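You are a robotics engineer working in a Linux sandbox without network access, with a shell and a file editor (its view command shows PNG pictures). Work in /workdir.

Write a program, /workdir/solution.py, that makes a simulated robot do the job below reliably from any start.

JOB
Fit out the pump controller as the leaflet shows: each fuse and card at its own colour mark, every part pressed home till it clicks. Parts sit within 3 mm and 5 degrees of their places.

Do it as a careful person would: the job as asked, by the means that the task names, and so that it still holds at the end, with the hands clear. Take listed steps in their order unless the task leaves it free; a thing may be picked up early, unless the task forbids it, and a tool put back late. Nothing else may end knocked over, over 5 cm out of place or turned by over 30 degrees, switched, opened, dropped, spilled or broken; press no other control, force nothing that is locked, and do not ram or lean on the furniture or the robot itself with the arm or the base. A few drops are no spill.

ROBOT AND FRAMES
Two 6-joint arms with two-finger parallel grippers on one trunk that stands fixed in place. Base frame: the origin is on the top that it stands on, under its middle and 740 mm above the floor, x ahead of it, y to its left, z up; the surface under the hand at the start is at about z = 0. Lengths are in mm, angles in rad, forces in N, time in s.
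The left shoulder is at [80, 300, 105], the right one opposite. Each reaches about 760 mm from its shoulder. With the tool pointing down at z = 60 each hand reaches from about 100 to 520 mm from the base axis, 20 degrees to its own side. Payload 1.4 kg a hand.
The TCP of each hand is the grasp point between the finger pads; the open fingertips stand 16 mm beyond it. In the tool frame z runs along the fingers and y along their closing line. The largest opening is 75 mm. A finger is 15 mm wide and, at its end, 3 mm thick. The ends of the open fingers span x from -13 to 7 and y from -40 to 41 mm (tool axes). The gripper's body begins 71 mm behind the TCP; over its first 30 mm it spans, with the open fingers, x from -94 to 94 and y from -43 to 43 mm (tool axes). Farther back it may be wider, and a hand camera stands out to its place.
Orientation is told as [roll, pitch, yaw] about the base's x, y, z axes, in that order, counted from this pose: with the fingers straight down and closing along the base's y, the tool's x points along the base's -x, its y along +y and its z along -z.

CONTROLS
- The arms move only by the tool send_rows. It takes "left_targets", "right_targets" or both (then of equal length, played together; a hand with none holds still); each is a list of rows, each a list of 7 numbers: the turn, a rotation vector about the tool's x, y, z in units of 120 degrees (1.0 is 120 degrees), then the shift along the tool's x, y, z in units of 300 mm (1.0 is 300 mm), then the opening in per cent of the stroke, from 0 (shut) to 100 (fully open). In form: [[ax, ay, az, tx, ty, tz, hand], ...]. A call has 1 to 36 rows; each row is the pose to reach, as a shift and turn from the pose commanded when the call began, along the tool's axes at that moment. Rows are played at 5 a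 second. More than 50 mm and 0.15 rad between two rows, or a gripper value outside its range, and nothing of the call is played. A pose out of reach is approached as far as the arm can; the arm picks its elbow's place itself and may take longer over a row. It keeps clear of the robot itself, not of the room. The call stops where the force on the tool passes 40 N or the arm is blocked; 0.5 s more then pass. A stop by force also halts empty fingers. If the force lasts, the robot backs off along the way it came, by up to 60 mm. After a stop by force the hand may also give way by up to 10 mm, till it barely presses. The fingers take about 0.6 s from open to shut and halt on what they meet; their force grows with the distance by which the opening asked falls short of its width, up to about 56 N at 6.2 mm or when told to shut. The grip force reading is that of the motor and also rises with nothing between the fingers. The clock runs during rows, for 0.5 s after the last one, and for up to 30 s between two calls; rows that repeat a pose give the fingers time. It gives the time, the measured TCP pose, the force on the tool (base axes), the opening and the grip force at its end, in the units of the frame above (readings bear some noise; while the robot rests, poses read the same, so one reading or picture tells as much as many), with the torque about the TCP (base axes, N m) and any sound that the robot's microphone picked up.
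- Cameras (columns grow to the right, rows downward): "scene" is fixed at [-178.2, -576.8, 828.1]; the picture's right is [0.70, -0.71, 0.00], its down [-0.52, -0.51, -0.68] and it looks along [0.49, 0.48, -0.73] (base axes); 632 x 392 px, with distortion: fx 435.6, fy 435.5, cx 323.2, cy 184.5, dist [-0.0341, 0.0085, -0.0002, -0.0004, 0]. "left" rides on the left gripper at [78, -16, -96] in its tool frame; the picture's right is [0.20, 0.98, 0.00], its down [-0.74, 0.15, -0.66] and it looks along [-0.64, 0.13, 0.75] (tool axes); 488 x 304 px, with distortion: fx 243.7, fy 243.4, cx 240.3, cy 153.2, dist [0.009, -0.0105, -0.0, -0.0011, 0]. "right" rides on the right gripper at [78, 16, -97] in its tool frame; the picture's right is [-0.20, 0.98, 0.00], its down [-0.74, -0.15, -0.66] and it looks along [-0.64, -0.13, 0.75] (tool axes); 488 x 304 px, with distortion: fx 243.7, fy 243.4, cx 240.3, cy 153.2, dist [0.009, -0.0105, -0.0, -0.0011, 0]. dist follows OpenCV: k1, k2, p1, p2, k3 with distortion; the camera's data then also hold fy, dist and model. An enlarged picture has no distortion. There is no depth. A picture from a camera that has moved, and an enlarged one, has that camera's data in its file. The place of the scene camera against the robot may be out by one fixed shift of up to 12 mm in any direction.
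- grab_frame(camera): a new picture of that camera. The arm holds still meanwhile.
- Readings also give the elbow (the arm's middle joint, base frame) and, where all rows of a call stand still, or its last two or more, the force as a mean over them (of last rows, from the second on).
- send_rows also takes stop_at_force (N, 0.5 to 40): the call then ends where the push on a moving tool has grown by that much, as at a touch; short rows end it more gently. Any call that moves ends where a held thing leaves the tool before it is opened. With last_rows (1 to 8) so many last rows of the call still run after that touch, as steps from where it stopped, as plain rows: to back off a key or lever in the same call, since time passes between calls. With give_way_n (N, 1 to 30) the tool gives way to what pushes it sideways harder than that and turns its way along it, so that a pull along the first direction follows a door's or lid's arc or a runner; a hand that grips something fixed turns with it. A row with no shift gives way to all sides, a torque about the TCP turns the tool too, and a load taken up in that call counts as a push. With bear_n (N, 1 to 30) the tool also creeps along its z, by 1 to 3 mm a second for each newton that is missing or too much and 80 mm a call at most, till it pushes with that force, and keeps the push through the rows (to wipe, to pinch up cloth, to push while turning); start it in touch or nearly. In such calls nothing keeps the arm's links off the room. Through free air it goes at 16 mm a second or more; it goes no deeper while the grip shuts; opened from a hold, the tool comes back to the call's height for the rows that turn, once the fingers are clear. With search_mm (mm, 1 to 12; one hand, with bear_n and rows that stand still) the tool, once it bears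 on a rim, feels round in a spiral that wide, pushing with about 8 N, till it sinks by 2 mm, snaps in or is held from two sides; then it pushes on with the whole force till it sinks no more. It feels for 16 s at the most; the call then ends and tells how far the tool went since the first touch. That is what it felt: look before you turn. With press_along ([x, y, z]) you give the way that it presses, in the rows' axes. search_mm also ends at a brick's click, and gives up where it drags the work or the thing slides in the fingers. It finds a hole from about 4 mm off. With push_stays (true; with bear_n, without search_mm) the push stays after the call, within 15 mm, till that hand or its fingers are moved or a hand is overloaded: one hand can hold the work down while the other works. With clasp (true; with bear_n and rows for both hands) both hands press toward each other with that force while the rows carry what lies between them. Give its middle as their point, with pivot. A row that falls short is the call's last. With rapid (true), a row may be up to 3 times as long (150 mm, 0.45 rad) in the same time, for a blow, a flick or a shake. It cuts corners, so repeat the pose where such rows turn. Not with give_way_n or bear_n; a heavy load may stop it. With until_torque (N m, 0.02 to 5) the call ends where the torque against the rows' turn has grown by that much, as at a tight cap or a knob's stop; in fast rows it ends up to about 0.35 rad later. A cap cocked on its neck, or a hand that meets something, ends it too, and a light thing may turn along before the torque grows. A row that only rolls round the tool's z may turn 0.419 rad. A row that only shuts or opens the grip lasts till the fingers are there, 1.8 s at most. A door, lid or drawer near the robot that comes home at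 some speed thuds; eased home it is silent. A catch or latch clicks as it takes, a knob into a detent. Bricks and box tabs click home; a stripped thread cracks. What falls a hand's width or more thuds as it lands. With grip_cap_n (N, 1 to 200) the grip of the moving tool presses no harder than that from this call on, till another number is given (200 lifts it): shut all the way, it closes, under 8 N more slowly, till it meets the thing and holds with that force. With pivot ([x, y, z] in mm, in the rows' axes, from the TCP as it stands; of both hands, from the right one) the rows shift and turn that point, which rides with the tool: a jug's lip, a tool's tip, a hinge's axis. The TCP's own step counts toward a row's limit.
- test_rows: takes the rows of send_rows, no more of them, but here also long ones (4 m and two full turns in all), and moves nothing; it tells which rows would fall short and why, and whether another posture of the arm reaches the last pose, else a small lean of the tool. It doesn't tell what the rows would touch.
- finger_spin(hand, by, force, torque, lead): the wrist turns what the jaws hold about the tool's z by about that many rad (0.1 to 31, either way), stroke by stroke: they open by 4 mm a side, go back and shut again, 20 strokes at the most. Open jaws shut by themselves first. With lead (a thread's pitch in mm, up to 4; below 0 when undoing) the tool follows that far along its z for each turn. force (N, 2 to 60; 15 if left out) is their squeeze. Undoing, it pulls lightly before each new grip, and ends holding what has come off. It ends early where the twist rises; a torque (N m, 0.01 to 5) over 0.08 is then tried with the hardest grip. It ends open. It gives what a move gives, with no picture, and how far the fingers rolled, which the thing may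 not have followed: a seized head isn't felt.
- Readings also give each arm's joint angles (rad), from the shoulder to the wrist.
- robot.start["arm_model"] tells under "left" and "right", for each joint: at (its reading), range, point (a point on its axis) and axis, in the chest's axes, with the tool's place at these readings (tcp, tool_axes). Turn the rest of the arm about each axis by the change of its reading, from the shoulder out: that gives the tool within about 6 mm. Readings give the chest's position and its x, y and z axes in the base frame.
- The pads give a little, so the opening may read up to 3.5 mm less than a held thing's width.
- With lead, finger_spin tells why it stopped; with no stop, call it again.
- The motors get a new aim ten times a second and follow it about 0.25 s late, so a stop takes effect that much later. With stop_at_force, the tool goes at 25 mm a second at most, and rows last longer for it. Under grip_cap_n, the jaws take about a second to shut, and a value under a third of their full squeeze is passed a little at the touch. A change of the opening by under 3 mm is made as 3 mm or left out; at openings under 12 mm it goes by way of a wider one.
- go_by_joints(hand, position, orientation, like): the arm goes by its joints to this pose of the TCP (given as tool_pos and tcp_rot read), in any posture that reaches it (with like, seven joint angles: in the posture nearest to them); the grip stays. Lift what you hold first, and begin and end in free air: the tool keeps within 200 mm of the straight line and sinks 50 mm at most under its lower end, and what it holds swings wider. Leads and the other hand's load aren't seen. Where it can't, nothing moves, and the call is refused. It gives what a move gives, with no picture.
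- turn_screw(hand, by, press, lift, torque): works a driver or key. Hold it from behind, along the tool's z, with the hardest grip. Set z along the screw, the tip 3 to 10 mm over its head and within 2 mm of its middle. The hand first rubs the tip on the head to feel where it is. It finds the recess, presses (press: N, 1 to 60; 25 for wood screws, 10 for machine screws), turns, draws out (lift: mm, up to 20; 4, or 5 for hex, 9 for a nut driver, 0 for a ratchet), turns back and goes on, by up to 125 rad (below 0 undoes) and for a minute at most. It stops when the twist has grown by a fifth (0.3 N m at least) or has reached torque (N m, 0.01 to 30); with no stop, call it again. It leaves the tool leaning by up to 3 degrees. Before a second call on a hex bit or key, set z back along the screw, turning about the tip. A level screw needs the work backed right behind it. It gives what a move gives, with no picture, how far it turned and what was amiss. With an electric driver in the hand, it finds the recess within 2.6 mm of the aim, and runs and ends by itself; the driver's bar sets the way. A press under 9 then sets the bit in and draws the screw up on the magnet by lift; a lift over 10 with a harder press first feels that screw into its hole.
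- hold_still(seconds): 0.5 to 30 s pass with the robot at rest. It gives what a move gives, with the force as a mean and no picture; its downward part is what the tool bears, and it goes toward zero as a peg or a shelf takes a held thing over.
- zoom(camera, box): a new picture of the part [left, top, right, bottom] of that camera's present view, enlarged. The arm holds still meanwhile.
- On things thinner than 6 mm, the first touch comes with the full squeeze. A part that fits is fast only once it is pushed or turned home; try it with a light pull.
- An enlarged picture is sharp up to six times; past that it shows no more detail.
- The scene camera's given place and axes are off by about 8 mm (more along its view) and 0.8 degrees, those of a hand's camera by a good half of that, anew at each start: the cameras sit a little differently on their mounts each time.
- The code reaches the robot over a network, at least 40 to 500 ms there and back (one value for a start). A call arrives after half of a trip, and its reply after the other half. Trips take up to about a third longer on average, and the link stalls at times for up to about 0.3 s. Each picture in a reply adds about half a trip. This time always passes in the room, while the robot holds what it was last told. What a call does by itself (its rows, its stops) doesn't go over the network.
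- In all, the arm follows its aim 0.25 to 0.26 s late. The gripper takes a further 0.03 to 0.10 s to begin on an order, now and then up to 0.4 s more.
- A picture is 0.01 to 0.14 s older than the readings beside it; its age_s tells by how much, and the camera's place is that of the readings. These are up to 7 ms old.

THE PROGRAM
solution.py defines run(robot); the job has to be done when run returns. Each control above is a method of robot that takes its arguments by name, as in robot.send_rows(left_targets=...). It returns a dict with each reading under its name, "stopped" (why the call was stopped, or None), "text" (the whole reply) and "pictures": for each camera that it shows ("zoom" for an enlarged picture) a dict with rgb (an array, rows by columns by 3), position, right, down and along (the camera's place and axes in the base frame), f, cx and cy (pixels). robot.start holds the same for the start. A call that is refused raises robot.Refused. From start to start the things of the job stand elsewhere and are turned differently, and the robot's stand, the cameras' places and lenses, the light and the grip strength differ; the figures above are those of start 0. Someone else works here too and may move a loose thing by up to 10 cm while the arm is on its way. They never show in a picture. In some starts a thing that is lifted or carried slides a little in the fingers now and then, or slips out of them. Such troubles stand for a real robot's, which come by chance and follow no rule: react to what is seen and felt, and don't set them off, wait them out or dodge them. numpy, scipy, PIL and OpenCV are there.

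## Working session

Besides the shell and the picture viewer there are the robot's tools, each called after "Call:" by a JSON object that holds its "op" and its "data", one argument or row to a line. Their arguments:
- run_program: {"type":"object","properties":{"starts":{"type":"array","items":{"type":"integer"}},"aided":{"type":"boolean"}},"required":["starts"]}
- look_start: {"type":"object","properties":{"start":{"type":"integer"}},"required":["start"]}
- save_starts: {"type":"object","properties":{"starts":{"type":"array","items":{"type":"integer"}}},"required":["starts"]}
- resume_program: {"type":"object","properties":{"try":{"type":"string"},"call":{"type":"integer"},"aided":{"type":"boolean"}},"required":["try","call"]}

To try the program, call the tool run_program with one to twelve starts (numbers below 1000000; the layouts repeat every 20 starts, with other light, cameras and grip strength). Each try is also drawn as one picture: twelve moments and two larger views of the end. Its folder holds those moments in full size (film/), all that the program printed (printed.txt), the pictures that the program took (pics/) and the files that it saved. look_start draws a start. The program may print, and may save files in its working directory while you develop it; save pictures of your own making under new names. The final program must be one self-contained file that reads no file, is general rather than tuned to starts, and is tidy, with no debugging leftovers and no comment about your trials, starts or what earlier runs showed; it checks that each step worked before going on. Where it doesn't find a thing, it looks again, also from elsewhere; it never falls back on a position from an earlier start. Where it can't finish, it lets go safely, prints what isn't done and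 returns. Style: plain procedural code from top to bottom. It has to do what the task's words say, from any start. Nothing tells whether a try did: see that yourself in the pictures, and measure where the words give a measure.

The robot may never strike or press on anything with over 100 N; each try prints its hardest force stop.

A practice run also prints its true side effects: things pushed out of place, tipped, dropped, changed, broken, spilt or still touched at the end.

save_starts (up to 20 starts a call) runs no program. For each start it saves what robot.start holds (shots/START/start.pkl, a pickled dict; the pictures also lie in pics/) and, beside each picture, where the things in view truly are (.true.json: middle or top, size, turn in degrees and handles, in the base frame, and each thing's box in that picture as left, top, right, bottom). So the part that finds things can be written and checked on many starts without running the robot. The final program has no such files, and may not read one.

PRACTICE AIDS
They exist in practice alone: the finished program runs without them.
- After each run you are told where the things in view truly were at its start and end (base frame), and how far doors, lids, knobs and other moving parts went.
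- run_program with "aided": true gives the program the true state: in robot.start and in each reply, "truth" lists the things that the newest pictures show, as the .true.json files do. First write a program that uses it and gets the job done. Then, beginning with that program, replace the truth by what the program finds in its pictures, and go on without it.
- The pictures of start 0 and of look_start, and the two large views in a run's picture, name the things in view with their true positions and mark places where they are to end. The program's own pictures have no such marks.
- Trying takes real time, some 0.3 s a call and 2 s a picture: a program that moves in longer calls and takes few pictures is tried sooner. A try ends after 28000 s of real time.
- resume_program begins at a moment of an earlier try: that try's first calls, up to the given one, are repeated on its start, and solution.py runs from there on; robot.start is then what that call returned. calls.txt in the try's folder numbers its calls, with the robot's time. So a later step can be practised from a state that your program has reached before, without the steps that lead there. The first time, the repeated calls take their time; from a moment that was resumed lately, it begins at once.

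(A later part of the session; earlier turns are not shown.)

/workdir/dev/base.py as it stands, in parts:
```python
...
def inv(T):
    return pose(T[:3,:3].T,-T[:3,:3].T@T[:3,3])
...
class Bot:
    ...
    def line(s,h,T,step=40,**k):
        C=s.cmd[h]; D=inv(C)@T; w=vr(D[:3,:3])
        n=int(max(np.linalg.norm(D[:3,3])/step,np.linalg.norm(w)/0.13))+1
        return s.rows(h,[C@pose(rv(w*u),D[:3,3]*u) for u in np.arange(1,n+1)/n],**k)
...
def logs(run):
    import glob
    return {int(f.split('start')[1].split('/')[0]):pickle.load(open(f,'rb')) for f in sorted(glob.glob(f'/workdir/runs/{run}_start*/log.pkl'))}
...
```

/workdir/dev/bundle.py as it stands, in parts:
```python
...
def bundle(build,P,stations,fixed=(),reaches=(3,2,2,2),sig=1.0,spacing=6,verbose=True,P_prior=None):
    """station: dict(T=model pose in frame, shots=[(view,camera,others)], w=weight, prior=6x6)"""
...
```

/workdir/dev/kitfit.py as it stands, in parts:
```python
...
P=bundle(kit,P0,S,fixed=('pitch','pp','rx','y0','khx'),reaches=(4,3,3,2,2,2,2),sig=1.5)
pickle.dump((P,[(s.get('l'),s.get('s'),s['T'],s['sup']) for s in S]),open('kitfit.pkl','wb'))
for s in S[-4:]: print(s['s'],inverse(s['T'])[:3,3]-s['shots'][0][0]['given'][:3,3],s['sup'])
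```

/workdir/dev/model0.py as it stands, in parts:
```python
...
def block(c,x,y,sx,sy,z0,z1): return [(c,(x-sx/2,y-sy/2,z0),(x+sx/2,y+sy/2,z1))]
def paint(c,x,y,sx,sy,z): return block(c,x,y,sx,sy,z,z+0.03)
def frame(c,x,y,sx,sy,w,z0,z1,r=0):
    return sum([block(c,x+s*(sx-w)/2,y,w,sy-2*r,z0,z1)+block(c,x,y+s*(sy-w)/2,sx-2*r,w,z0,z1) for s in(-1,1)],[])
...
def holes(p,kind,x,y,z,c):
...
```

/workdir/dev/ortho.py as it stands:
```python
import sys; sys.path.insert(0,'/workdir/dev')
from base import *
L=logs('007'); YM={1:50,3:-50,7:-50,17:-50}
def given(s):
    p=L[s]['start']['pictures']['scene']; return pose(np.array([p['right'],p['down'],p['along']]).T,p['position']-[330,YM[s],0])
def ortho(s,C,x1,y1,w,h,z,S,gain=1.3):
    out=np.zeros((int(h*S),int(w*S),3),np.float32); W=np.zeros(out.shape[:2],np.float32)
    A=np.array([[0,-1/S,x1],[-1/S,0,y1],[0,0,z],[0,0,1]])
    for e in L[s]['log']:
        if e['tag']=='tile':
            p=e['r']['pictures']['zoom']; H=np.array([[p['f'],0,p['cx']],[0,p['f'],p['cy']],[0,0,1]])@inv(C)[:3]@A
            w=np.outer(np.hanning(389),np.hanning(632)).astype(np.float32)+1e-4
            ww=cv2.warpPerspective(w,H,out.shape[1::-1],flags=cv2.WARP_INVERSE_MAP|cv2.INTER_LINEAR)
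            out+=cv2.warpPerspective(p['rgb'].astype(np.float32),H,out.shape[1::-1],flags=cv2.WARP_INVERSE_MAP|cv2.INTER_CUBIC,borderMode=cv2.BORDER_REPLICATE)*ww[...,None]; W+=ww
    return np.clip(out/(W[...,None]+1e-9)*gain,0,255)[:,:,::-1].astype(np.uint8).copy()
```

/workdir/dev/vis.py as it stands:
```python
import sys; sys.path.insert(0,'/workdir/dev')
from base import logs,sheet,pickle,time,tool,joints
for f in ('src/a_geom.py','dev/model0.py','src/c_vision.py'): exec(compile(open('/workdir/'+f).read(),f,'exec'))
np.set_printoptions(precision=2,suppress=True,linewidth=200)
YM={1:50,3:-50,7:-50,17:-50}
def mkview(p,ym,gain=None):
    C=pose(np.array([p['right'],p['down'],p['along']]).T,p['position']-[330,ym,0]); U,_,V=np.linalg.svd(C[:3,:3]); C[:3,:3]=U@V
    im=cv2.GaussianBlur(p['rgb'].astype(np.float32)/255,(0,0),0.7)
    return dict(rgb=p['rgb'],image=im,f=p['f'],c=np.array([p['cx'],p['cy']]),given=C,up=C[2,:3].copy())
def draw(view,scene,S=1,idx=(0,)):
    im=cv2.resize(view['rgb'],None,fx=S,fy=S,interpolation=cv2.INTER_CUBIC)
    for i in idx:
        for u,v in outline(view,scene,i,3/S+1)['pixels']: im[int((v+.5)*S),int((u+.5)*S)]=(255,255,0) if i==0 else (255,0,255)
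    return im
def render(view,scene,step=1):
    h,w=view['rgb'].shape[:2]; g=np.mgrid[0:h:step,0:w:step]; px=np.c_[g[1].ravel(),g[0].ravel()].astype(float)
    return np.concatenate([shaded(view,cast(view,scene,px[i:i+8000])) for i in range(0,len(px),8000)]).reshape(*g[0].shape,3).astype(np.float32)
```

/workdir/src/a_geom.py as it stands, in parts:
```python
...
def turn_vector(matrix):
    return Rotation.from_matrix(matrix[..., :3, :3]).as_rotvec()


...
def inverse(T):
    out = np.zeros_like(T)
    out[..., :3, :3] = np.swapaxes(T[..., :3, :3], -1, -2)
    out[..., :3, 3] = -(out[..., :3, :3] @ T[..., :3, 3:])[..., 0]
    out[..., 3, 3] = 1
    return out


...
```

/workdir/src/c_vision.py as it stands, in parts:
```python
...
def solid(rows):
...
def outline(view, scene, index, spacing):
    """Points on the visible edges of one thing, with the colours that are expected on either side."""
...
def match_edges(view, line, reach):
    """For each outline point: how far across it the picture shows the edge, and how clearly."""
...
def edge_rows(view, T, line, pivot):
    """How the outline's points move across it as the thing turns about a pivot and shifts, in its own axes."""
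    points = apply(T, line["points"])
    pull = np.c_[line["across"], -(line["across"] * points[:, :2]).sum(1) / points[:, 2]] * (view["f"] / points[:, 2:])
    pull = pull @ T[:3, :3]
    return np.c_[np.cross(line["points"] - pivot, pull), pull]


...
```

View /workdir/v/a.png

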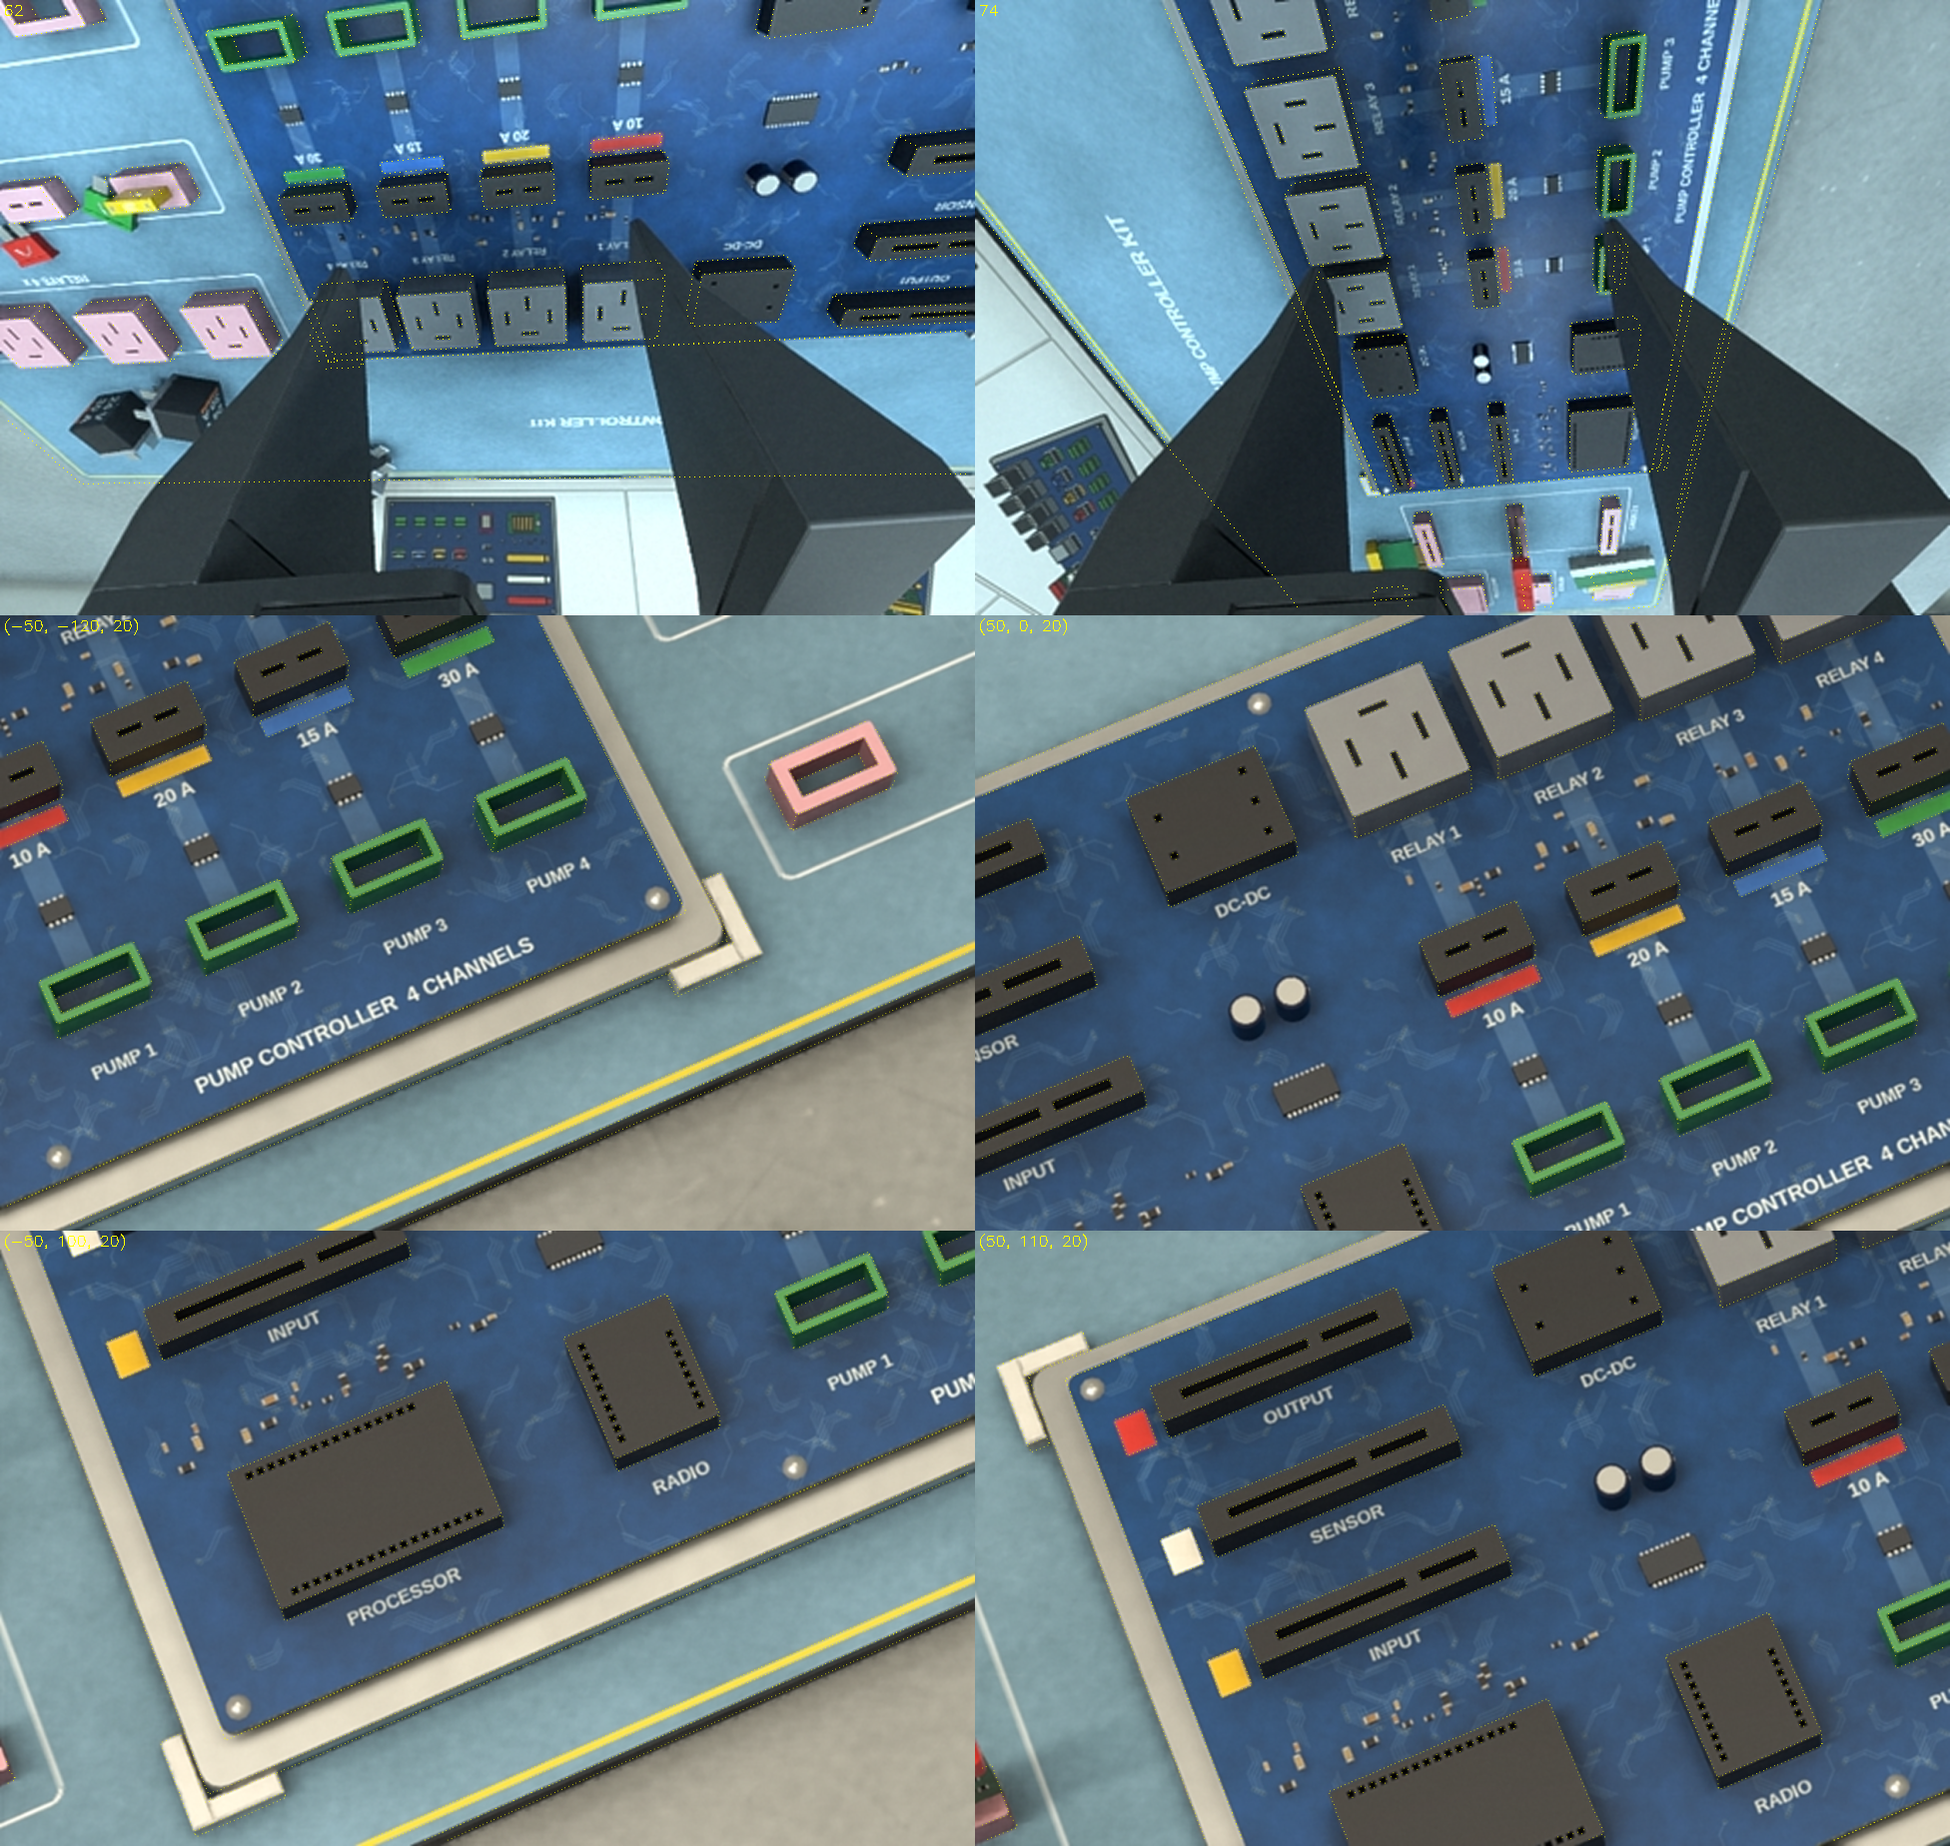

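```bash
cd /workdir/dev; cat > t.py <<'EOF'
from vis import *
import ortho, json, glob
P,S=pickle.load(open('kitfit.pkl','rb'))
T={s:T for l,s,T,sup in S if s}
im=[ortho.ortho(s,inverse(T[s]),220,400,800,350,8,2.4) for s in (7,17)]
for m in im:
    for y in range(-400,401,50): cv2.putText(m,str(y),(int((400-y)*2.4),12),0,.4,(0,0,255),1); cv2.line(m,(int((400-y)*2.4),0),(int((400-y)*2.4),25),(0,0,255))
    for x in range(-100,201,50): cv2.putText(m,str(x),(0,int((220-x)*2.4)),0,.4,(0,0,255),1); cv2.line(m,(0,int((220-x)*2.4)),(25,int((220-x)*2.4)),(0,0,255))
cv2.imwrite('../v/a.png',np.vstack(im))
for s in range(20):
    seen={}
    for f in glob.glob(f'../shots/{s}/pics/*.true.json'):
        d=json.load(open(f)); d=d if isinstance(d,list) else d.get('things',d)
        for t in d: seen[(t['name'],str(t.get('centre',t.get('top'))))]=t
    if s==0: print(list(seen.values())[:3])
    b=[t for t in seen.values() if 'backplane' in t['name'] or 'board' in t['name']]
    print(s,[(t['name'][:12],t.get('centre')) for t in b],[(t['name'][:8],t['centre'],t.get('yaw')) for t in seen.values() if t.get('foot_top_z',[0])[0]==10 and t.get('tilt',0)<3])
EOF
python t.py
```

```text
[{'name': 'converter module', 'centre': [414.0, 306.0, 18.0], 'size': [32.0, 25.0, 20.0], 'yaw': -90.0, 'tilt': 0, 'foot_top_z': [8.0, 28.0], 'box': [224, 60, 268, 101]}, {'name': 'wireless module', 'centre': [191.0, 338.0, 8.0], 'size': [25.0, 34.0, 16.0], 'yaw': -109.0, 'tilt': 0, 'foot_top_z': [0.0, 16.0]}, {'name': 'processor module', 'centre': [478.0, 197.0, 17.0], 'size': [56.0, 34.0, 18.0], 'yaw': 114.0, 'tilt': 0, 'foot_top_z': [8.0, 26.0], 'box': [85, 93, 147, 132]}]
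0 [] [('cube rel', [395.0, -408.0, 29.0], -90.0)]
1 [] [('red blad', [325.0, -254.0, 20.0], -90.0), ('cube rel', [395.0, -198.0, 29.0], -90.0), ('cube rel', [395.0, -308.0, 29.0], -90.0)]
2 [] []
3 [] [('cube rel', [395.0, -408.0, 29.0], -90.0)]
4 [] [('cube rel', [395.0, -554.0, 29.0], -90.0)]
5 [] [('cube rel', [395.0, -358.0, 29.0], -90.0), ('red outp', [331.0, 222.0, 32.0], -90.0)]
6 [] [('red outp', [331.0, 272.0, 32.0], -90.0)]
7 [] [('yellow b', [325.0, -242.0, 20.0], -90.0), ('red outp', [331.0, 172.0, 32.0], -90.0)]
8 [] [('cube rel', [395.0, -298.0, 29.0], -90.0)]
9 [] [('yellow b', [325.0, -292.0, 20.0], -90.0), ('cube rel', [395.0, -348.0, 29.0], -90.0)]
10 [] [('cube rel', [395.0, -248.0, 29.0], -90.0)]
11 [] [('cube rel', [395.0, -458.0, 29.0], -90.0)]
12 [] [('cube rel', [395.0, -408.0, 29.0], -90.0)]
13 [] []
14 [] [('yellow b', [325.0, -442.0, 20.0], -90.0), ('cube rel', [395.0, -554.0, 29.0], -90.0)]
15 [] [('red outp', [331.0, 172.0, 32.0], -90.0)]
16 [] [('cube rel', [404.0, -325.0, 29.0], 48.0), ('cube rel', [395.0, -408.0, 29.0], -90.0)]
17 [] [('yellow b', [325.0, -242.0, 20.0], -90.0), ('green bl', [325.0, -298.0, 20.0], -90.0), ('cube rel', [395.0, -298.0, 29.0], -90.0)]
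18 [] [('yellow b', [325.0, -342.0, 20.0], -90.0), ('cube rel', [395.0, -398.0, 29.0], -90.0), ('cube rel', [395.0, -508.0, 29.0], -90.0)]
19 [] []
```

View /workdir/v/a.png

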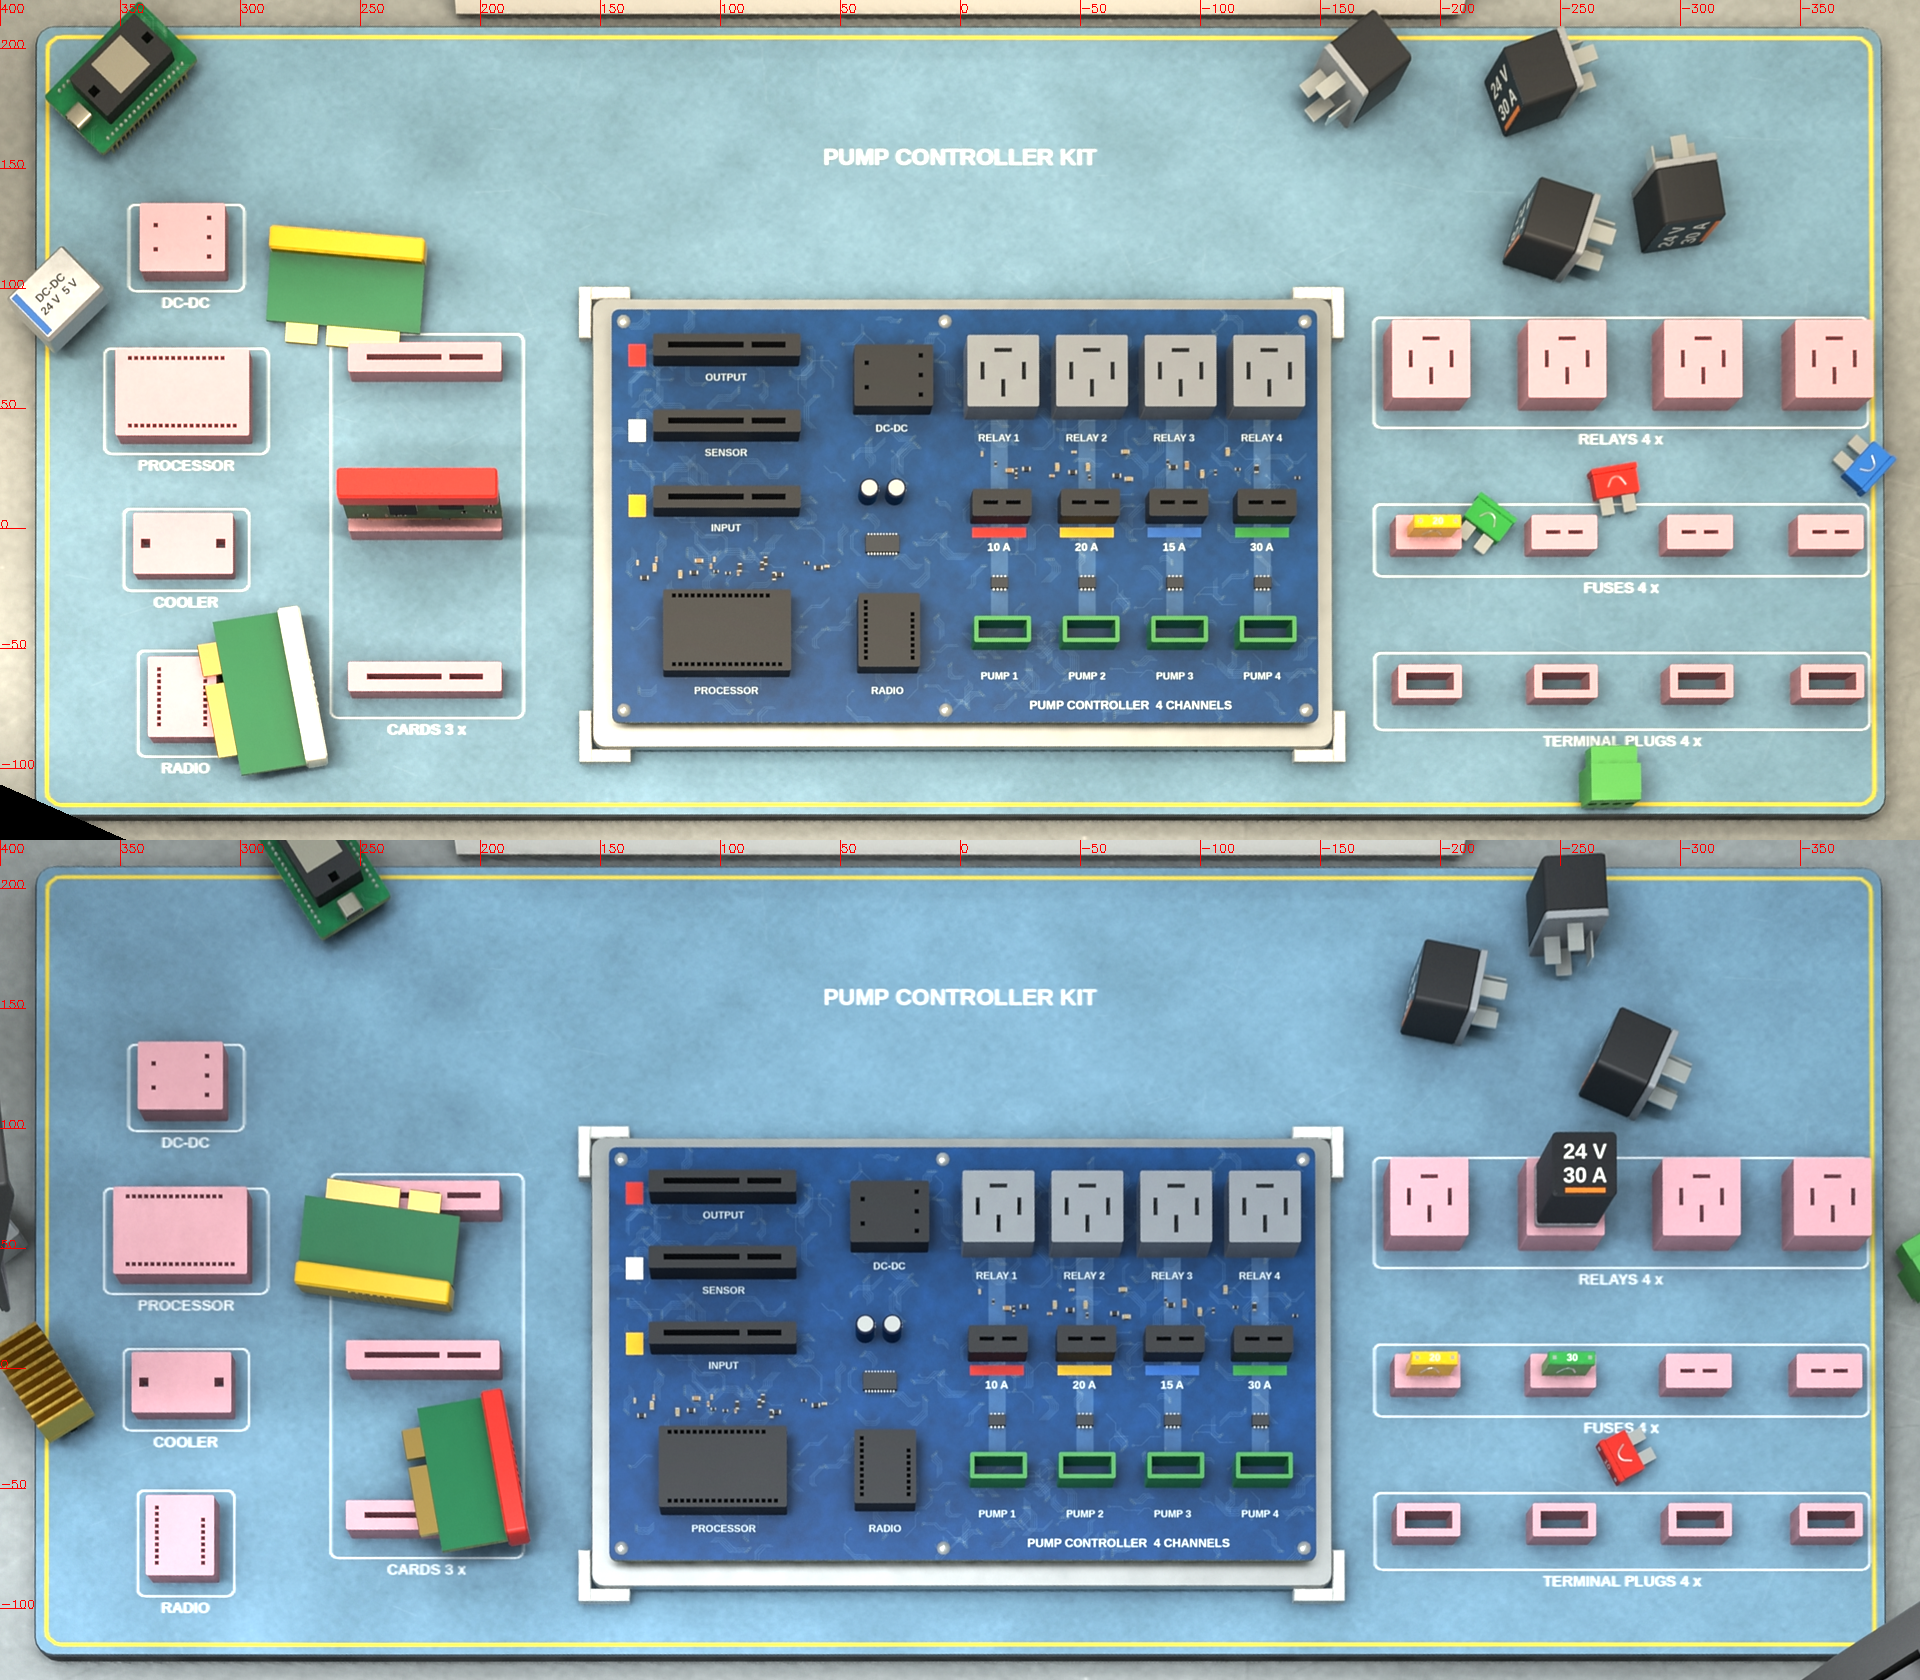

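```bash
cd /workdir/dev; cat >> model0.py <<'EOF'
FR=dict(d=(116.4,322.3,36.3,48.8),p=(52.9,322.3,44.2,68.8),k=(-9.2,322.3,34.2,52),w=(-73.1,322.5,43.7,40),c=(0.8,221.9,159.2,80.3),r=(64.6,-275.4,45.8,206.8),f=(-5,-275.4,30,206.8),t=(-68.1,-275.4,32.2,206.8))
def mat(p):
    R=block('black',p['matx'],p['maty'],p['matsx'],p['matsy'],p['matz'],7.9)+paint('mat',p['matx'],p['maty'],p['matsx'],p['matsy'],7.94)+frame('yellow',p['matx'],p['maty'],p['ylx'],p['yly'],p['ylw'],8,8.03,5)
    for a in(-1,1):
        for b in(-1,1):
            R+=block('white',p['b0x']+a*(p['brx']-p['brw'])/2,p['b0y']+b*(p['bry']-p['brl'])/2,p['brw'],p['brl'],8,p['brz'])+block('white',p['b0x']+a*(p['brx']-p['brl'])/2,p['b0y']+b*(p['bry']-p['brw'])/2,p['brl'],p['brw'],8,p['brz'])
    for k in FR: R+=frame('white',p['F'+k+'x'],p['F'+k+'y'],p['F'+k+'sx'],p['F'+k+'sy'],p['Fw'],8,8.03,3)
    def sock(c,kind,x,y,sx,sy,z0,z1,dx=0): return block(c,x,y,sx,sy,z0,z1)+holes(p,kind,x+dx,y,z1,'maroon')
    for i in range(3): R+=sock('pink','card',p[f'hcx{i}'],p['hcy'],p['hcsx'],p['hcsy'],8,p['hz'])
    for i in range(4):
        hy=p[f'hy{i}']
        R+=sock('pink','relay',p['hrx'],hy,p['hrs'],p['hrs'],8,p['hz'],p['hrd'])+sock('pink','fuse',p['hfx'],hy,p['hfsx'],p['hfsy'],8,p['hz'])+frame('pink',p['htx'],hy,p['htsx'],p['htsy'],p['htw'],8,p['hz'])
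    for k,kind in(('d','converter'),('p','processor'),('w','wireless'),('k','cooler')):
        R+=sock('pink',kind,p['h'+k+'x'],p['h'+k+'y'],p['h'+k+'sx'],p['h'+k+'sy'],8,p['hz'])
    return R
def board(p):
    R=block('steel',0,0,p['plx'],p['ply'],p['pl0'],p['plz'])+block('pcb',0,0,p['pcx'],p['pcy'],p['pcz']-p['pct'],p['pcz'])
    z=p['pcz']
    def sock(c,kind,x,y,sx,sy,z0,z1,dx=0): return block(c,x,y,sx,sy,z0,z1)+holes(p,kind,x+dx,y,z1,'hole')
    for i,c in enumerate(('red','white','yellow')):
        R+=sock('black','card',p[f'cx{i}'],p['cy'],p['csx'],p['csy'],z,p['cz'])+paint(c,p[f'cx{i}'],p['cmy'],p['cmx'],p['cms'],z)
    for i,c in enumerate(('red','yellow','blue','green')):
        y=p['y0']-i*p['pitch']
        R+=sock('grey','relay',p['rx'],y,p['rs'],p['rs'],z,p['rz'],p['rd'])+sock('black','fuse',p['fx'],y,p['fsx'],p['fsy'],z,p['fz'])+paint(c,p['fmx'],y,p['fmsx'],p['fmsy'],z)
        R+=frame('green',p['tx'],y,p['tsx'],p['tsy'],p['tw'],z,p['tz'])+block('black',p['ix'],y,p['isx'],p['isy'],z,p['iz'])
    for k,kind in(('d','converter'),('p','processor'),('w','wireless')):
        R+=sock('black',kind,p[k+'x'],p[k+'y'],p[k+'sx'],p[k+'sy'],z,p[k+'z'])
    return R+block('black',p['jx'],p['jy'],p['jsx'],p['jsy'],z,p['jz'])
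EOF
cat > kitfit2.py <<'EOF'
from bundle import *
P,S0=pickle.load(open('kitfit.pkl','rb')); L={r:logs(r) for r in('005','006','007')}
P.update(maty=0,matz=0,b0x=0,b0y=0,Fw=1.0,hrd=0,rd=0,pl0=8,ix=-28,isx=5,isy=7,iz=22.7,jx=-12,jy=33.5,jsx=8,jsy=14,jz=22.9,pct=1.6,pcx=170,pcy=290,hz=18,hcy=222,hy0=-192,hy1=-248,hy2=-304,hy3=-358,hfx=-5,pcz=21)
for k,v in FR.items(): P.update(zip(('F'+k+'x','F'+k+'y','F'+k+'sx','F'+k+'sy'),np.array(v)+(0,0,1,1)))
S=[]
for l,s,T,sup in S0:
    if l:
        log=L[l['run']][l['s']]['log']; shots=[mkview(log[l['i']]['r']['pictures']['zoom'],YM[l['s']])]
        if log[l['i']-1]['tag'].startswith('near'): shots.append(mkview(log[l['i']-1]['r']['pictures']['zoom'],YM[l['s']]))
    elif s!=3: shots=[mkview(e['r']['pictures']['zoom'],YM[s]) for e in L['007'][s]['log'] if e['tag']=='tile']
    else: continue
    S.append(dict(T=T,views=shots,l=l,s=s))
del L
def used(f):
    u=set()
    class D(dict):
        def __getitem__(s,k): u.add(k); return P[k]
    f(D()); return {k:P[k] for k in P if k in u}
M=solid(mat(P));B=solid(board(P))
for name,f,other,fixed in(('board',board,M,('pcx','pcy','pcz','pp','pl0','pct')),('mat',mat,B,('hcy','hy0','hy2','hfx','pp','khx'))):
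    st=[dict(T=s['T'],shots=[(v,np.eye(4),[(other,s['T'])] if name=='mat' else []) for v in s['views']]) for s in S]
    Q=bundle(f,used(f),st,fixed,(3,3,2,2,2,2),sig=1.0); pickle.dump(Q,open(name+'.pkl','wb'))
    for s,t in zip(S,st): s[name]=t['T']
for s in S:
    if s['s'] or s['l']['run']=='005': D=inverse(s['mat'])@s['board']; print(s['s'],D[:3,3],turn_vector(D)/DEG)
pickle.dump([(s['l'],s['s'],s['mat'],s['board']) for s in S],open('kitfit2.pkl','wb'))
EOF
time python kitfit2.py
```

```text
reach 3 max dp 1.47 jz sup 0.376
reach 3 max dp 0.21 jz sup 0.380
reach 2 max dp 0.03 jz sup 0.387
reach 2 max dp 0.55 jz sup 0.387
reach 2 max dp 0.51 jz sup 0.386
reach 2 max dp 0.04 jz sup 0.387
plx=185.31 ply=305.29 plz=13.26 cy=98.00 cx0=66.14 cx1=35.13 cx2=4.13 csx=9.06 csy=59.84 cz=30.72 c1y=8.50 c1l=30.61 c2y=-16.99 c2l=13.62 cw=2.27 cmy=134.52 cmx=9.29 cms=7.25 dx=54.19 dy=30.04 dsx=25.10 dsy=31.95 dz=29.61 dh=1.63 dhy=11.00 dh1=5.00 dh2=8.02 y0=-13.97 pitch=36.00 rx=54.17 rs=29.25 rz=33.74 rl=6.97 rw=1.50 ra=8.39 rb=8.40 rc=-7.01 fx=2.18 fsx=11.08 fsy=23.99 fz=29.62 fh=4.60 fl=5.82 fw=1.51 fmx=-6.89 fmsx=4.19 fmsy=22.23 tx=-49.83 tsx=10.76 tsy=23.13 tz=30.66 tw=1.85 px=-49.85 py=98.01 psx=33.06 psy=51.93 pz=29.67 ph=1.41 phx=14.00 wx=-49.78 wy=32.05 wsx=30.10 wsy=24.93 wz=29.55 why=9.50 rd=0.00 ix=-27.62 isx=4.49 isy=7.58 iz=21.19 jx=-11.59 jy=33.98 jsx=7.07 jsy=14.44 jz=21.20
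reach 3 max dp 1.83 matsy sup 0.343
reach 3 max dp 0.44 matsx sup 0.340
reach 2 max dp 0.56 fl sup 0.341
reach 2 max dp 0.37 fl sup 0.341
reach 2 max dp 0.23 Frsy sup 0.341
reach 2 max dp 0.19 Frsy sup 0.341
matx=44.18 matsx=325.78 matsy=767.65 ylx=319.53 yly=760.69 ylw=1.79 brx=195.81 bry=316.46 brw=4.61 brl=20.90 brz=12.14 c1y=8.53 c1l=30.64 c2y=-16.97 c2l=13.61 cw=2.20 dh=1.68 dhy=11.00 dh1=4.95 dh2=7.93 rl=6.98 rw=1.54 ra=8.34 rb=8.40 rc=-6.97 fh=4.62 fl=7.61 fw=1.58 ph=1.45 phx=13.87 why=9.50 hz=17.74 hy1=-247.97 hy3=-357.87 hrx=66.28 hrs=32.25 hfsx=13.98 hfsy=28.27 htx=-66.33 htsx=13.74 htsy=26.18 htw=3.39 hcx0=66.71 hcx1=1.18 hcx2=-64.53 hcsx=12.20 hcsy=63.11 hdx=115.87 hdy=321.54 hdsx=27.77 hdsy=35.02 hpx=52.41 hpy=321.69 hpsx=35.73 hpsy=55.03 hkx=-9.79 hky=321.40 hksx=24.98 hksy=41.03 hwx=-72.76 hwy=322.03 hwsx=32.97 hwsy=28.12 kh=3.65 khy=15.48 maty=0.15 matz=-1.53 b0x=0.06 b0y=0.30 Fw=1.31 hrd=-0.13 Fdx=115.91 Fdy=321.63 Fdsx=36.93 Fdsy=49.21 Fpx=52.45 Fpy=321.80 Fpsx=44.91 Fpsy=69.43 Fkx=-9.12 Fky=321.92 Fksx=35.11 Fksy=53.25 Fwx=-72.82 Fwy=322.09 Fwsx=45.18 Fwsy=41.25 Fcx=0.77 Fcy=221.90 Fcsx=160.28 Fcsy=81.40 Frx=64.39 Fry=-274.29 Frsx=46.92 Frsy=207.12 Ffx=-5.03 Ffy=-274.54 Ffsx=31.10 Ffsy=207.01 Ftx=-67.63 Fty=-274.90 Ftsx=33.15 Ftsy=207.06
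None [ 0.63 -0.21 -1.18] [ 0.39 -0.17  0.16]
None [-0.89  0.41  0.82] [0.4  1.05 0.31]
None [-2.08  1.64  1.5 ] [-0.03  2.64  0.18]
None [ 0.31 -0.22 -1.27] [ 0.1  -0.35  0.04]
None [0.36 0.39 0.94] [0.27 1.97 0.11]
None [ 0.53  1.36 -1.5 ] [0.34 0.25 0.09]
None [-0.69  1.73 -1.01] [ 0.16 -0.26 -0.21]
None [-0.31  0.23  0.54] [0.37 1.05 0.19]
None [-2.49  2.48  4.99] [0.51 2.78 0.24]
None [-7.92 -6.22  1.35] [-1.05  2.34  1.07]
1 [-0.08  0.12 -0.08] [0.15 1.01 0.06]
17 [ 0.11  0.06 -0.07] [0.2  0.85 0.09]
7 [ 0.1   0.08 -0.14] [0.15 0.89 0.06]
real	0m15.937s
user	0m19.193s
sys	0m0.935s
```

```bash
cd /workdir/dev; cat > t.py <<'EOF'
from vis import *
Pb=pickle.load(open('board.pkl','rb'));Pm=pickle.load(open('mat.pkl','rb'))
B=solid(board(Pb)); M=solid(mat(Pm)); L={r:logs(r) for r in('005','006','007')}
print({e['r']['pictures']['zoom']['rgb'].shape for r in L for s in L[r] for e in L[r][s]['log'] if e['name']=='zoom'})
e=L['005'][7]['log'][62]; print(e['args'],{k:v for k,v in e['r']['pictures']['zoom'].items() if k!='rgb'}, e['r']['text'])
print({k:v for k,v in L['005'][7]['start']['pictures']['right'].items() if k!='rgb'})
e=L['007'][7]['log'][10]; print(e['args'],{k:v for k,v in e['r']['pictures']['zoom'].items() if k!='rgb'})
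print({k:v for k,v in L['007'][7]['start']['pictures']['scene'].items() if k!='rgb'})
for l,s,Tm,Tb in pickle.load(open('kitfit2.pkl','rb')):
    if l and l['run']!='005': continue
    views=[mkview(L['005'][7]['log'][l['i']]['r']['pictures']['zoom'],-50)] if l else [mkview(e['r']['pictures']['zoom'],YM[s]) for e in L['007'][s]['log'] if e['tag']=='tile']
    A=[];o=[];w=[]
    for v in views:
        line=outline(v,[(B,Tb)],0,5)
        if not len(line['pixels']): continue
        off,cl=match_edges(v,line,3); d=(line['pixels']-v['c']); a=line['across']
        A.append(np.c_[edge_rows(v,Tb,line,B['middle']),a[:,1]*d[:,1]/100,(a*d).sum(1)/100]);o.append(off);w.append(cl**2)
    A,o,w=map(np.concatenate,(A,o,w)); x=np.zeros(8)
    for sc in(2,1,.7,.5):
        ww=w/(1+((o-A@x)/sc)**2)**2; H=A.T@(A*ww[:,None]); x=np.linalg.solve(H,A.T@(ww*o))
    print(s,l and l['i'],len(o),'aspect%% %.2f f%% %.2f'%(x[6],x[7]),np.sqrt(np.diag(np.linalg.inv(H)))[6:]*.4,'rms',np.median(np.abs(o-A@x)))
EOF
python t.py
```

```text
{(308, 488, 3), (389, 632, 3)}
{'camera': 'right', 'box': [0.0, 0.0, 488.0, 304.0]} {'position': array([252.2, -82.2, 185.7]), 'right': array([ 0.2 ,  0.98, -0.  ]), 'down': array([ 0.74, -0.15,  0.65]), 'along': array([ 0.64, -0.13, -0.76]), 'f': 241.6, 'cx': 239.1, 'cy': 155.2, 'age_s': 0.035} 0.99 times; it has an f, cx and cy of its own
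{'position': array([ 323. , -280. ,  217.6]), 'right': array([ 0.21,  0.98, -0.  ]), 'down': array([ 0.76, -0.16,  0.64]), 'along': array([ 0.62, -0.13, -0.77]), 'f': 243.7, 'cx': 240.3, 'cy': 153.2, 'fy': 243.4, 'dist': array([ 0.01, -0.01, -0.  , -0.  ,  0.  ]), 'model': 'radial', 'age_s': 0.05}
{'camera': 'scene', 'box': [188.4794153217073, 234.55702399413215, 293.81274865504065, 299.8903573274655]} {'position': array([ -68.6,   89.7, 1062.8]), 'right': array([-0.39, -0.92,  0.  ]), 'down': array([-0.84,  0.36, -0.41]), 'along': array([ 0.38, -0.16, -0.91]), 'f': 3155.5, 'cx': 803.1, 'cy': -297.3, 'age_s': 0.086}
{'position': array([ -68.6,   89.7, 1062.8]), 'right': array([-0.39, -0.92,  0.  ]), 'down': array([-0.84,  0.36, -0.41]), 'along': array([ 0.38, -0.16, -0.91]), 'f': 532.7, 'cx': 323.2, 'cy': 184.5, 'fy': 532.5, 'dist': array([-0.03,  0.01, -0.  , -0.  ,  0.  ]), 'model': 'radial', 'age_s': 0.115}
None 60 968 aspect% -0.18 f% 0.03 [0.18 0.33] rms 0.18854226130604534
None 62 918 aspect% -0.13 f% 0.04 [0.18 0.3 ] rms 0.12553143092212132
None 64 930 aspect% 0.29 f% -0.17 [0.31 0.19] rms 0.16019451929939538
None 66 159 aspect% 1.38 f% -1.72 [2.09 3.06] rms 0.06476311308349114
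None 68 536 aspect% 0.45 f% 0.19 [0.41 0.48] rms 0.13200190216417196
None 70 582 aspect% 0.18 f% -0.13 [0.36 0.32] rms 0.1426465572318375
None 74 986 aspect% -0.05 f% 0.22 [0.27 0.43] rms 0.20769231125952975
None 76 784 aspect% -0.25 f% 0.37 [0.16 0.21] rms 0.1410895482736868
None 78 507 aspect% -0.12 f% -0.02 [0.26 0.3 ] rms 0.16264223375059741
None 80 121 aspect% -5.54 f% 14.10 [2.   3.34] rms 0.33043267020939737
1 None 16856 aspect% -0.02 f% -0.82 [0.01 0.26] rms 0.1263001955818349
17 None 16988 aspect% -0.04 f% -0.30 [0.01 0.15] rms 0.14438590652697395
7 None 16016 aspect% -0.00 f% -0.12 [0.01 0.13] rms 0.14039369732243556
```

```bash
cd /workdir/dev; cat > kitfit3.py <<'EOF'
from bundle import *
Pb=pickle.load(open('board.pkl','rb'));Pm=pickle.load(open('mat.pkl','rb')); L={r:logs(r) for r in('005','006','007')}
Pm.update(bz=0,fl=5.8,matz=0,hz=17.8)
def lift(R,z): return [(c,np.add(a,(0,0,z)),np.add(b,(0,0,z))) for c,a,b in R]
P={**Pm,**Pb}
def both(p): return mat(p)+board(p)
S=[]
for l,s,Tm,Tb in pickle.load(open('kitfit2.pkl','rb')):
    if l:
        log=L[l['run']][l['s']]['log']; shots=[mkview(log[l['i']]['r']['pictures']['zoom'],YM[l['s']])]
        if log[l['i']-1]['tag'].startswith('near'): shots.append(mkview(log[l['i']-1]['r']['pictures']['zoom'],YM[l['s']]))
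    else: shots=[mkview(e['r']['pictures']['zoom'],YM[s]) for e in L['007'][s]['log'] if e['tag']=='tile']
    S.append(dict(T=Tb if s or l['run']=='005' else Tm,shots=[(v,np.eye(4),[]) for v in shots],l=l,s=s))
del L
P.update(iz=21.2,jz=21.2,pl0=8)
P=bundle(both,P,S,('pitch','y0','pp','pl0','pct','khx','matz','bz','fx'),(4,3,3,2,2,2,2,2),sig=1.0)
pickle.dump((P,[(s['l'],s['s'],s['T'],s['sup']) for s in S]),open('kitfit3.pkl','wb'))
print([round(s['sup'],2) for s in S])
EOF
time python kitfit3.py
```

```text
Traceback (most recent call last):
  File "/workdir/dev/kitfit3.py", line 16, in <module>
    P=bundle(both,P,S,('pitch','y0','pp','pl0','pct','khx','matz','bz','fx'),(4,3,3,2,2,2,2,2),sig=1.0)
  File "/workdir/dev/bundle.py", line 6, in bundle
    M=solid(build(P)); dE=np.stack([(solid(build({**P,k:P[k]+1e-3}))['ends']-M['ends']).mean(1)/1e-3 for k in names],-1)
                                     ~~~~~~~~~~~~~~~~~~~~~~~~~~~~~~~~~~~~~~~^~~~~~~~~~
ValueError: operands could not be broadcast together with shapes (1796,2,3) (1764,2,3) 

real	0m1.220s
user	0m0.820s
sys	0m0.594s
```

```bash
cd /workdir/dev; sed -i "s/block('black',p\['ix'\],y,p\['isx'\],p\['isy'\],z,p\['iz'\])/paint('black',p['ix'],y,p['isx'],p['isy'],z)/; s/block('black',p\['jx'\],p\['jy'\],p\['jsx'\],p\['jsy'\],z,p\['jz'\])/paint('black',p['jx'],p['jy'],p['jsx'],p['jsy'],z)/" model0.py; time python kitfit3.py
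```

```text
reach 4 max dp 1.17 matsx sup 0.360
reach 3 max dp 0.10 plx sup 0.366
reach 3 max dp 0.05 hrs sup 0.367
reach 2 max dp 0.15 ylx sup 0.368
reach 2 max dp 0.17 matsx sup 0.369
reach 2 max dp 0.13 matsx sup 0.369
reach 2 max dp 0.09 matsx sup 0.369
reach 2 max dp 0.06 matsx sup 0.370
matx=44.59 matsx=327.57 matsy=767.92 ylx=321.20 yly=761.00 ylw=1.79 brx=196.64 bry=316.82 brw=4.63 brl=20.95 brz=12.41 c1y=8.50 c1l=30.63 c2y=-17.00 c2l=13.63 cw=2.24 dh=1.66 dhy=11.00 dh1=4.99 dh2=7.99 rl=6.97 rw=1.50 ra=8.38 rb=8.40 rc=-7.00 fh=4.60 fl=5.81 fw=1.55 ph=1.43 phx=13.97 why=9.50 hz=17.64 hy0=-192.12 hy1=-248.02 hy2=-304.03 hy3=-357.99 hrx=66.69 hrs=32.94 hfx=-5.22 hfsx=14.03 hfsy=27.70 htx=-66.81 htsx=13.78 htsy=26.19 htw=3.39 hcy=222.00 hcx0=66.94 hcx1=1.10 hcx2=-64.84 hcsx=12.24 hcsy=63.12 hdx=116.39 hdy=321.71 hdsx=27.94 hdsy=35.04 hpx=52.56 hpy=321.74 hpsx=35.82 hpsy=55.04 hkx=-9.91 hky=321.33 hksx=25.09 hksy=41.01 hwx=-73.09 hwy=321.84 hwsx=33.02 hwsy=28.10 kh=3.65 khy=15.47 maty=0.02 b0x=-0.05 b0y=0.06 Fw=1.32 hrd=-0.29 Fdx=116.49 Fdy=321.75 Fdsx=37.17 Fdsy=49.24 Fpx=52.66 Fpy=321.80 Fpsx=45.12 Fpsy=69.44 Fkx=-9.18 Fky=321.81 Fksx=35.26 Fksy=53.24 Fwx=-73.07 Fwy=321.86 Fwsx=45.27 Fwsy=41.23 Fcx=0.79 Fcy=221.86 Fcsx=160.96 Fcsy=81.42 Frx=64.65 Fry=-274.83 Frsx=47.20 Frsy=207.23 Ffx=-5.18 Ffy=-274.87 Ffsx=31.28 Ffsy=207.19 Ftx=-68.02 Fty=-274.99 Ftsx=33.23 Ftsy=207.23 plx=185.13 ply=305.35 plz=13.36 pcx=169.75 pcy=289.97 pcz=21.31 cy=98.00 cx0=66.05 cx1=35.10 cx2=4.16 csx=9.06 csy=59.84 cz=31.08 cmy=134.52 cmx=9.28 cms=7.25 dx=54.14 dy=30.04 dsx=25.08 dsy=31.95 dz=29.89 rx=54.15 rs=29.23 rz=33.97 fsx=11.05 fsy=23.98 fz=30.03 fmx=-6.87 fmsx=4.19 fmsy=22.24 tx=-49.76 tsx=10.73 tsy=23.11 tz=31.20 tw=1.84 px=-49.78 py=97.97 psx=33.01 psy=51.95 pz=30.11 wx=-49.71 wy=32.00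 wsx=30.06 wsy=24.90 wz=30.02 rd=0.02 ix=-27.54 isx=4.49 isy=7.53 iz=21.20? jx=-11.54 jy=33.97 jsx=7.06 jsy=14.39 jz=21.20?
[np.float64(0.52), np.float64(0.57), np.float64(0.61), np.float64(0.49), np.float64(0.63), np.float64(0.58), np.float64(0.45), np.float64(0.57), np.float64(0.54), np.float64(0.31), np.float64(0.35), np.float64(0.37), np.float64(0.38), np.float64(0.35), np.float64(0.42), np.float64(0.29), np.float64(0.34), np.float64(0.4), np.float64(0.4), np.float64(0.35), np.float64(0.33), np.float64(0.4), np.float64(0.38), np.float64(0.45), np.float64(0.3), np.float64(0.34), np.float64(0.32), np.float64(0.36), np.float64(0.3), np.float64(0.35), np.float64(0.35), np.float64(0.31), np.float64(0.37), np.float64(0.29), np.float64(0.32), np.float64(0.29), np.float64(0.29), np.float64(0.29), np.float64(0.28), np.float64(0.3), np.float64(0.35), np.float64(0.3), np.float64(0.37), np.float64(0.25), np.float64(0.43), np.float64(0.39), np.float64(0.35), np.float64(0.36), np.float64(0.31), np.float64(0.38), np.float64(0.34), np.float64(0.37), np.float64(0.31), np.float64(0.4), np.float64(0.32), np.float64(0.28), np.float64(0.29), np.float64(0.44), np.float64(0.32), np.float64(0.37), np.float64(0.35), np.float64(0.39), np.float64(0.34), np.float64(0.33), np.float64(0.39), np.float64(0.36), np.float64(0.43), np.float64(0.35), np.float64(0.26), np.float64(0.29), np.float64(0.49), np.float64(0.36), np.float64(0.36), np.float64(0.34), np.float64(0.35), np.float64(0.28), np.float64(0.39), np.float64(0.33), np.float64(0.17), np.float64(0.38), np.float64(0.45), np.float64(0.43), np.float64(0.43)]
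real	0m26.240s
user	0m33.021s
sys	0m1.905s
```

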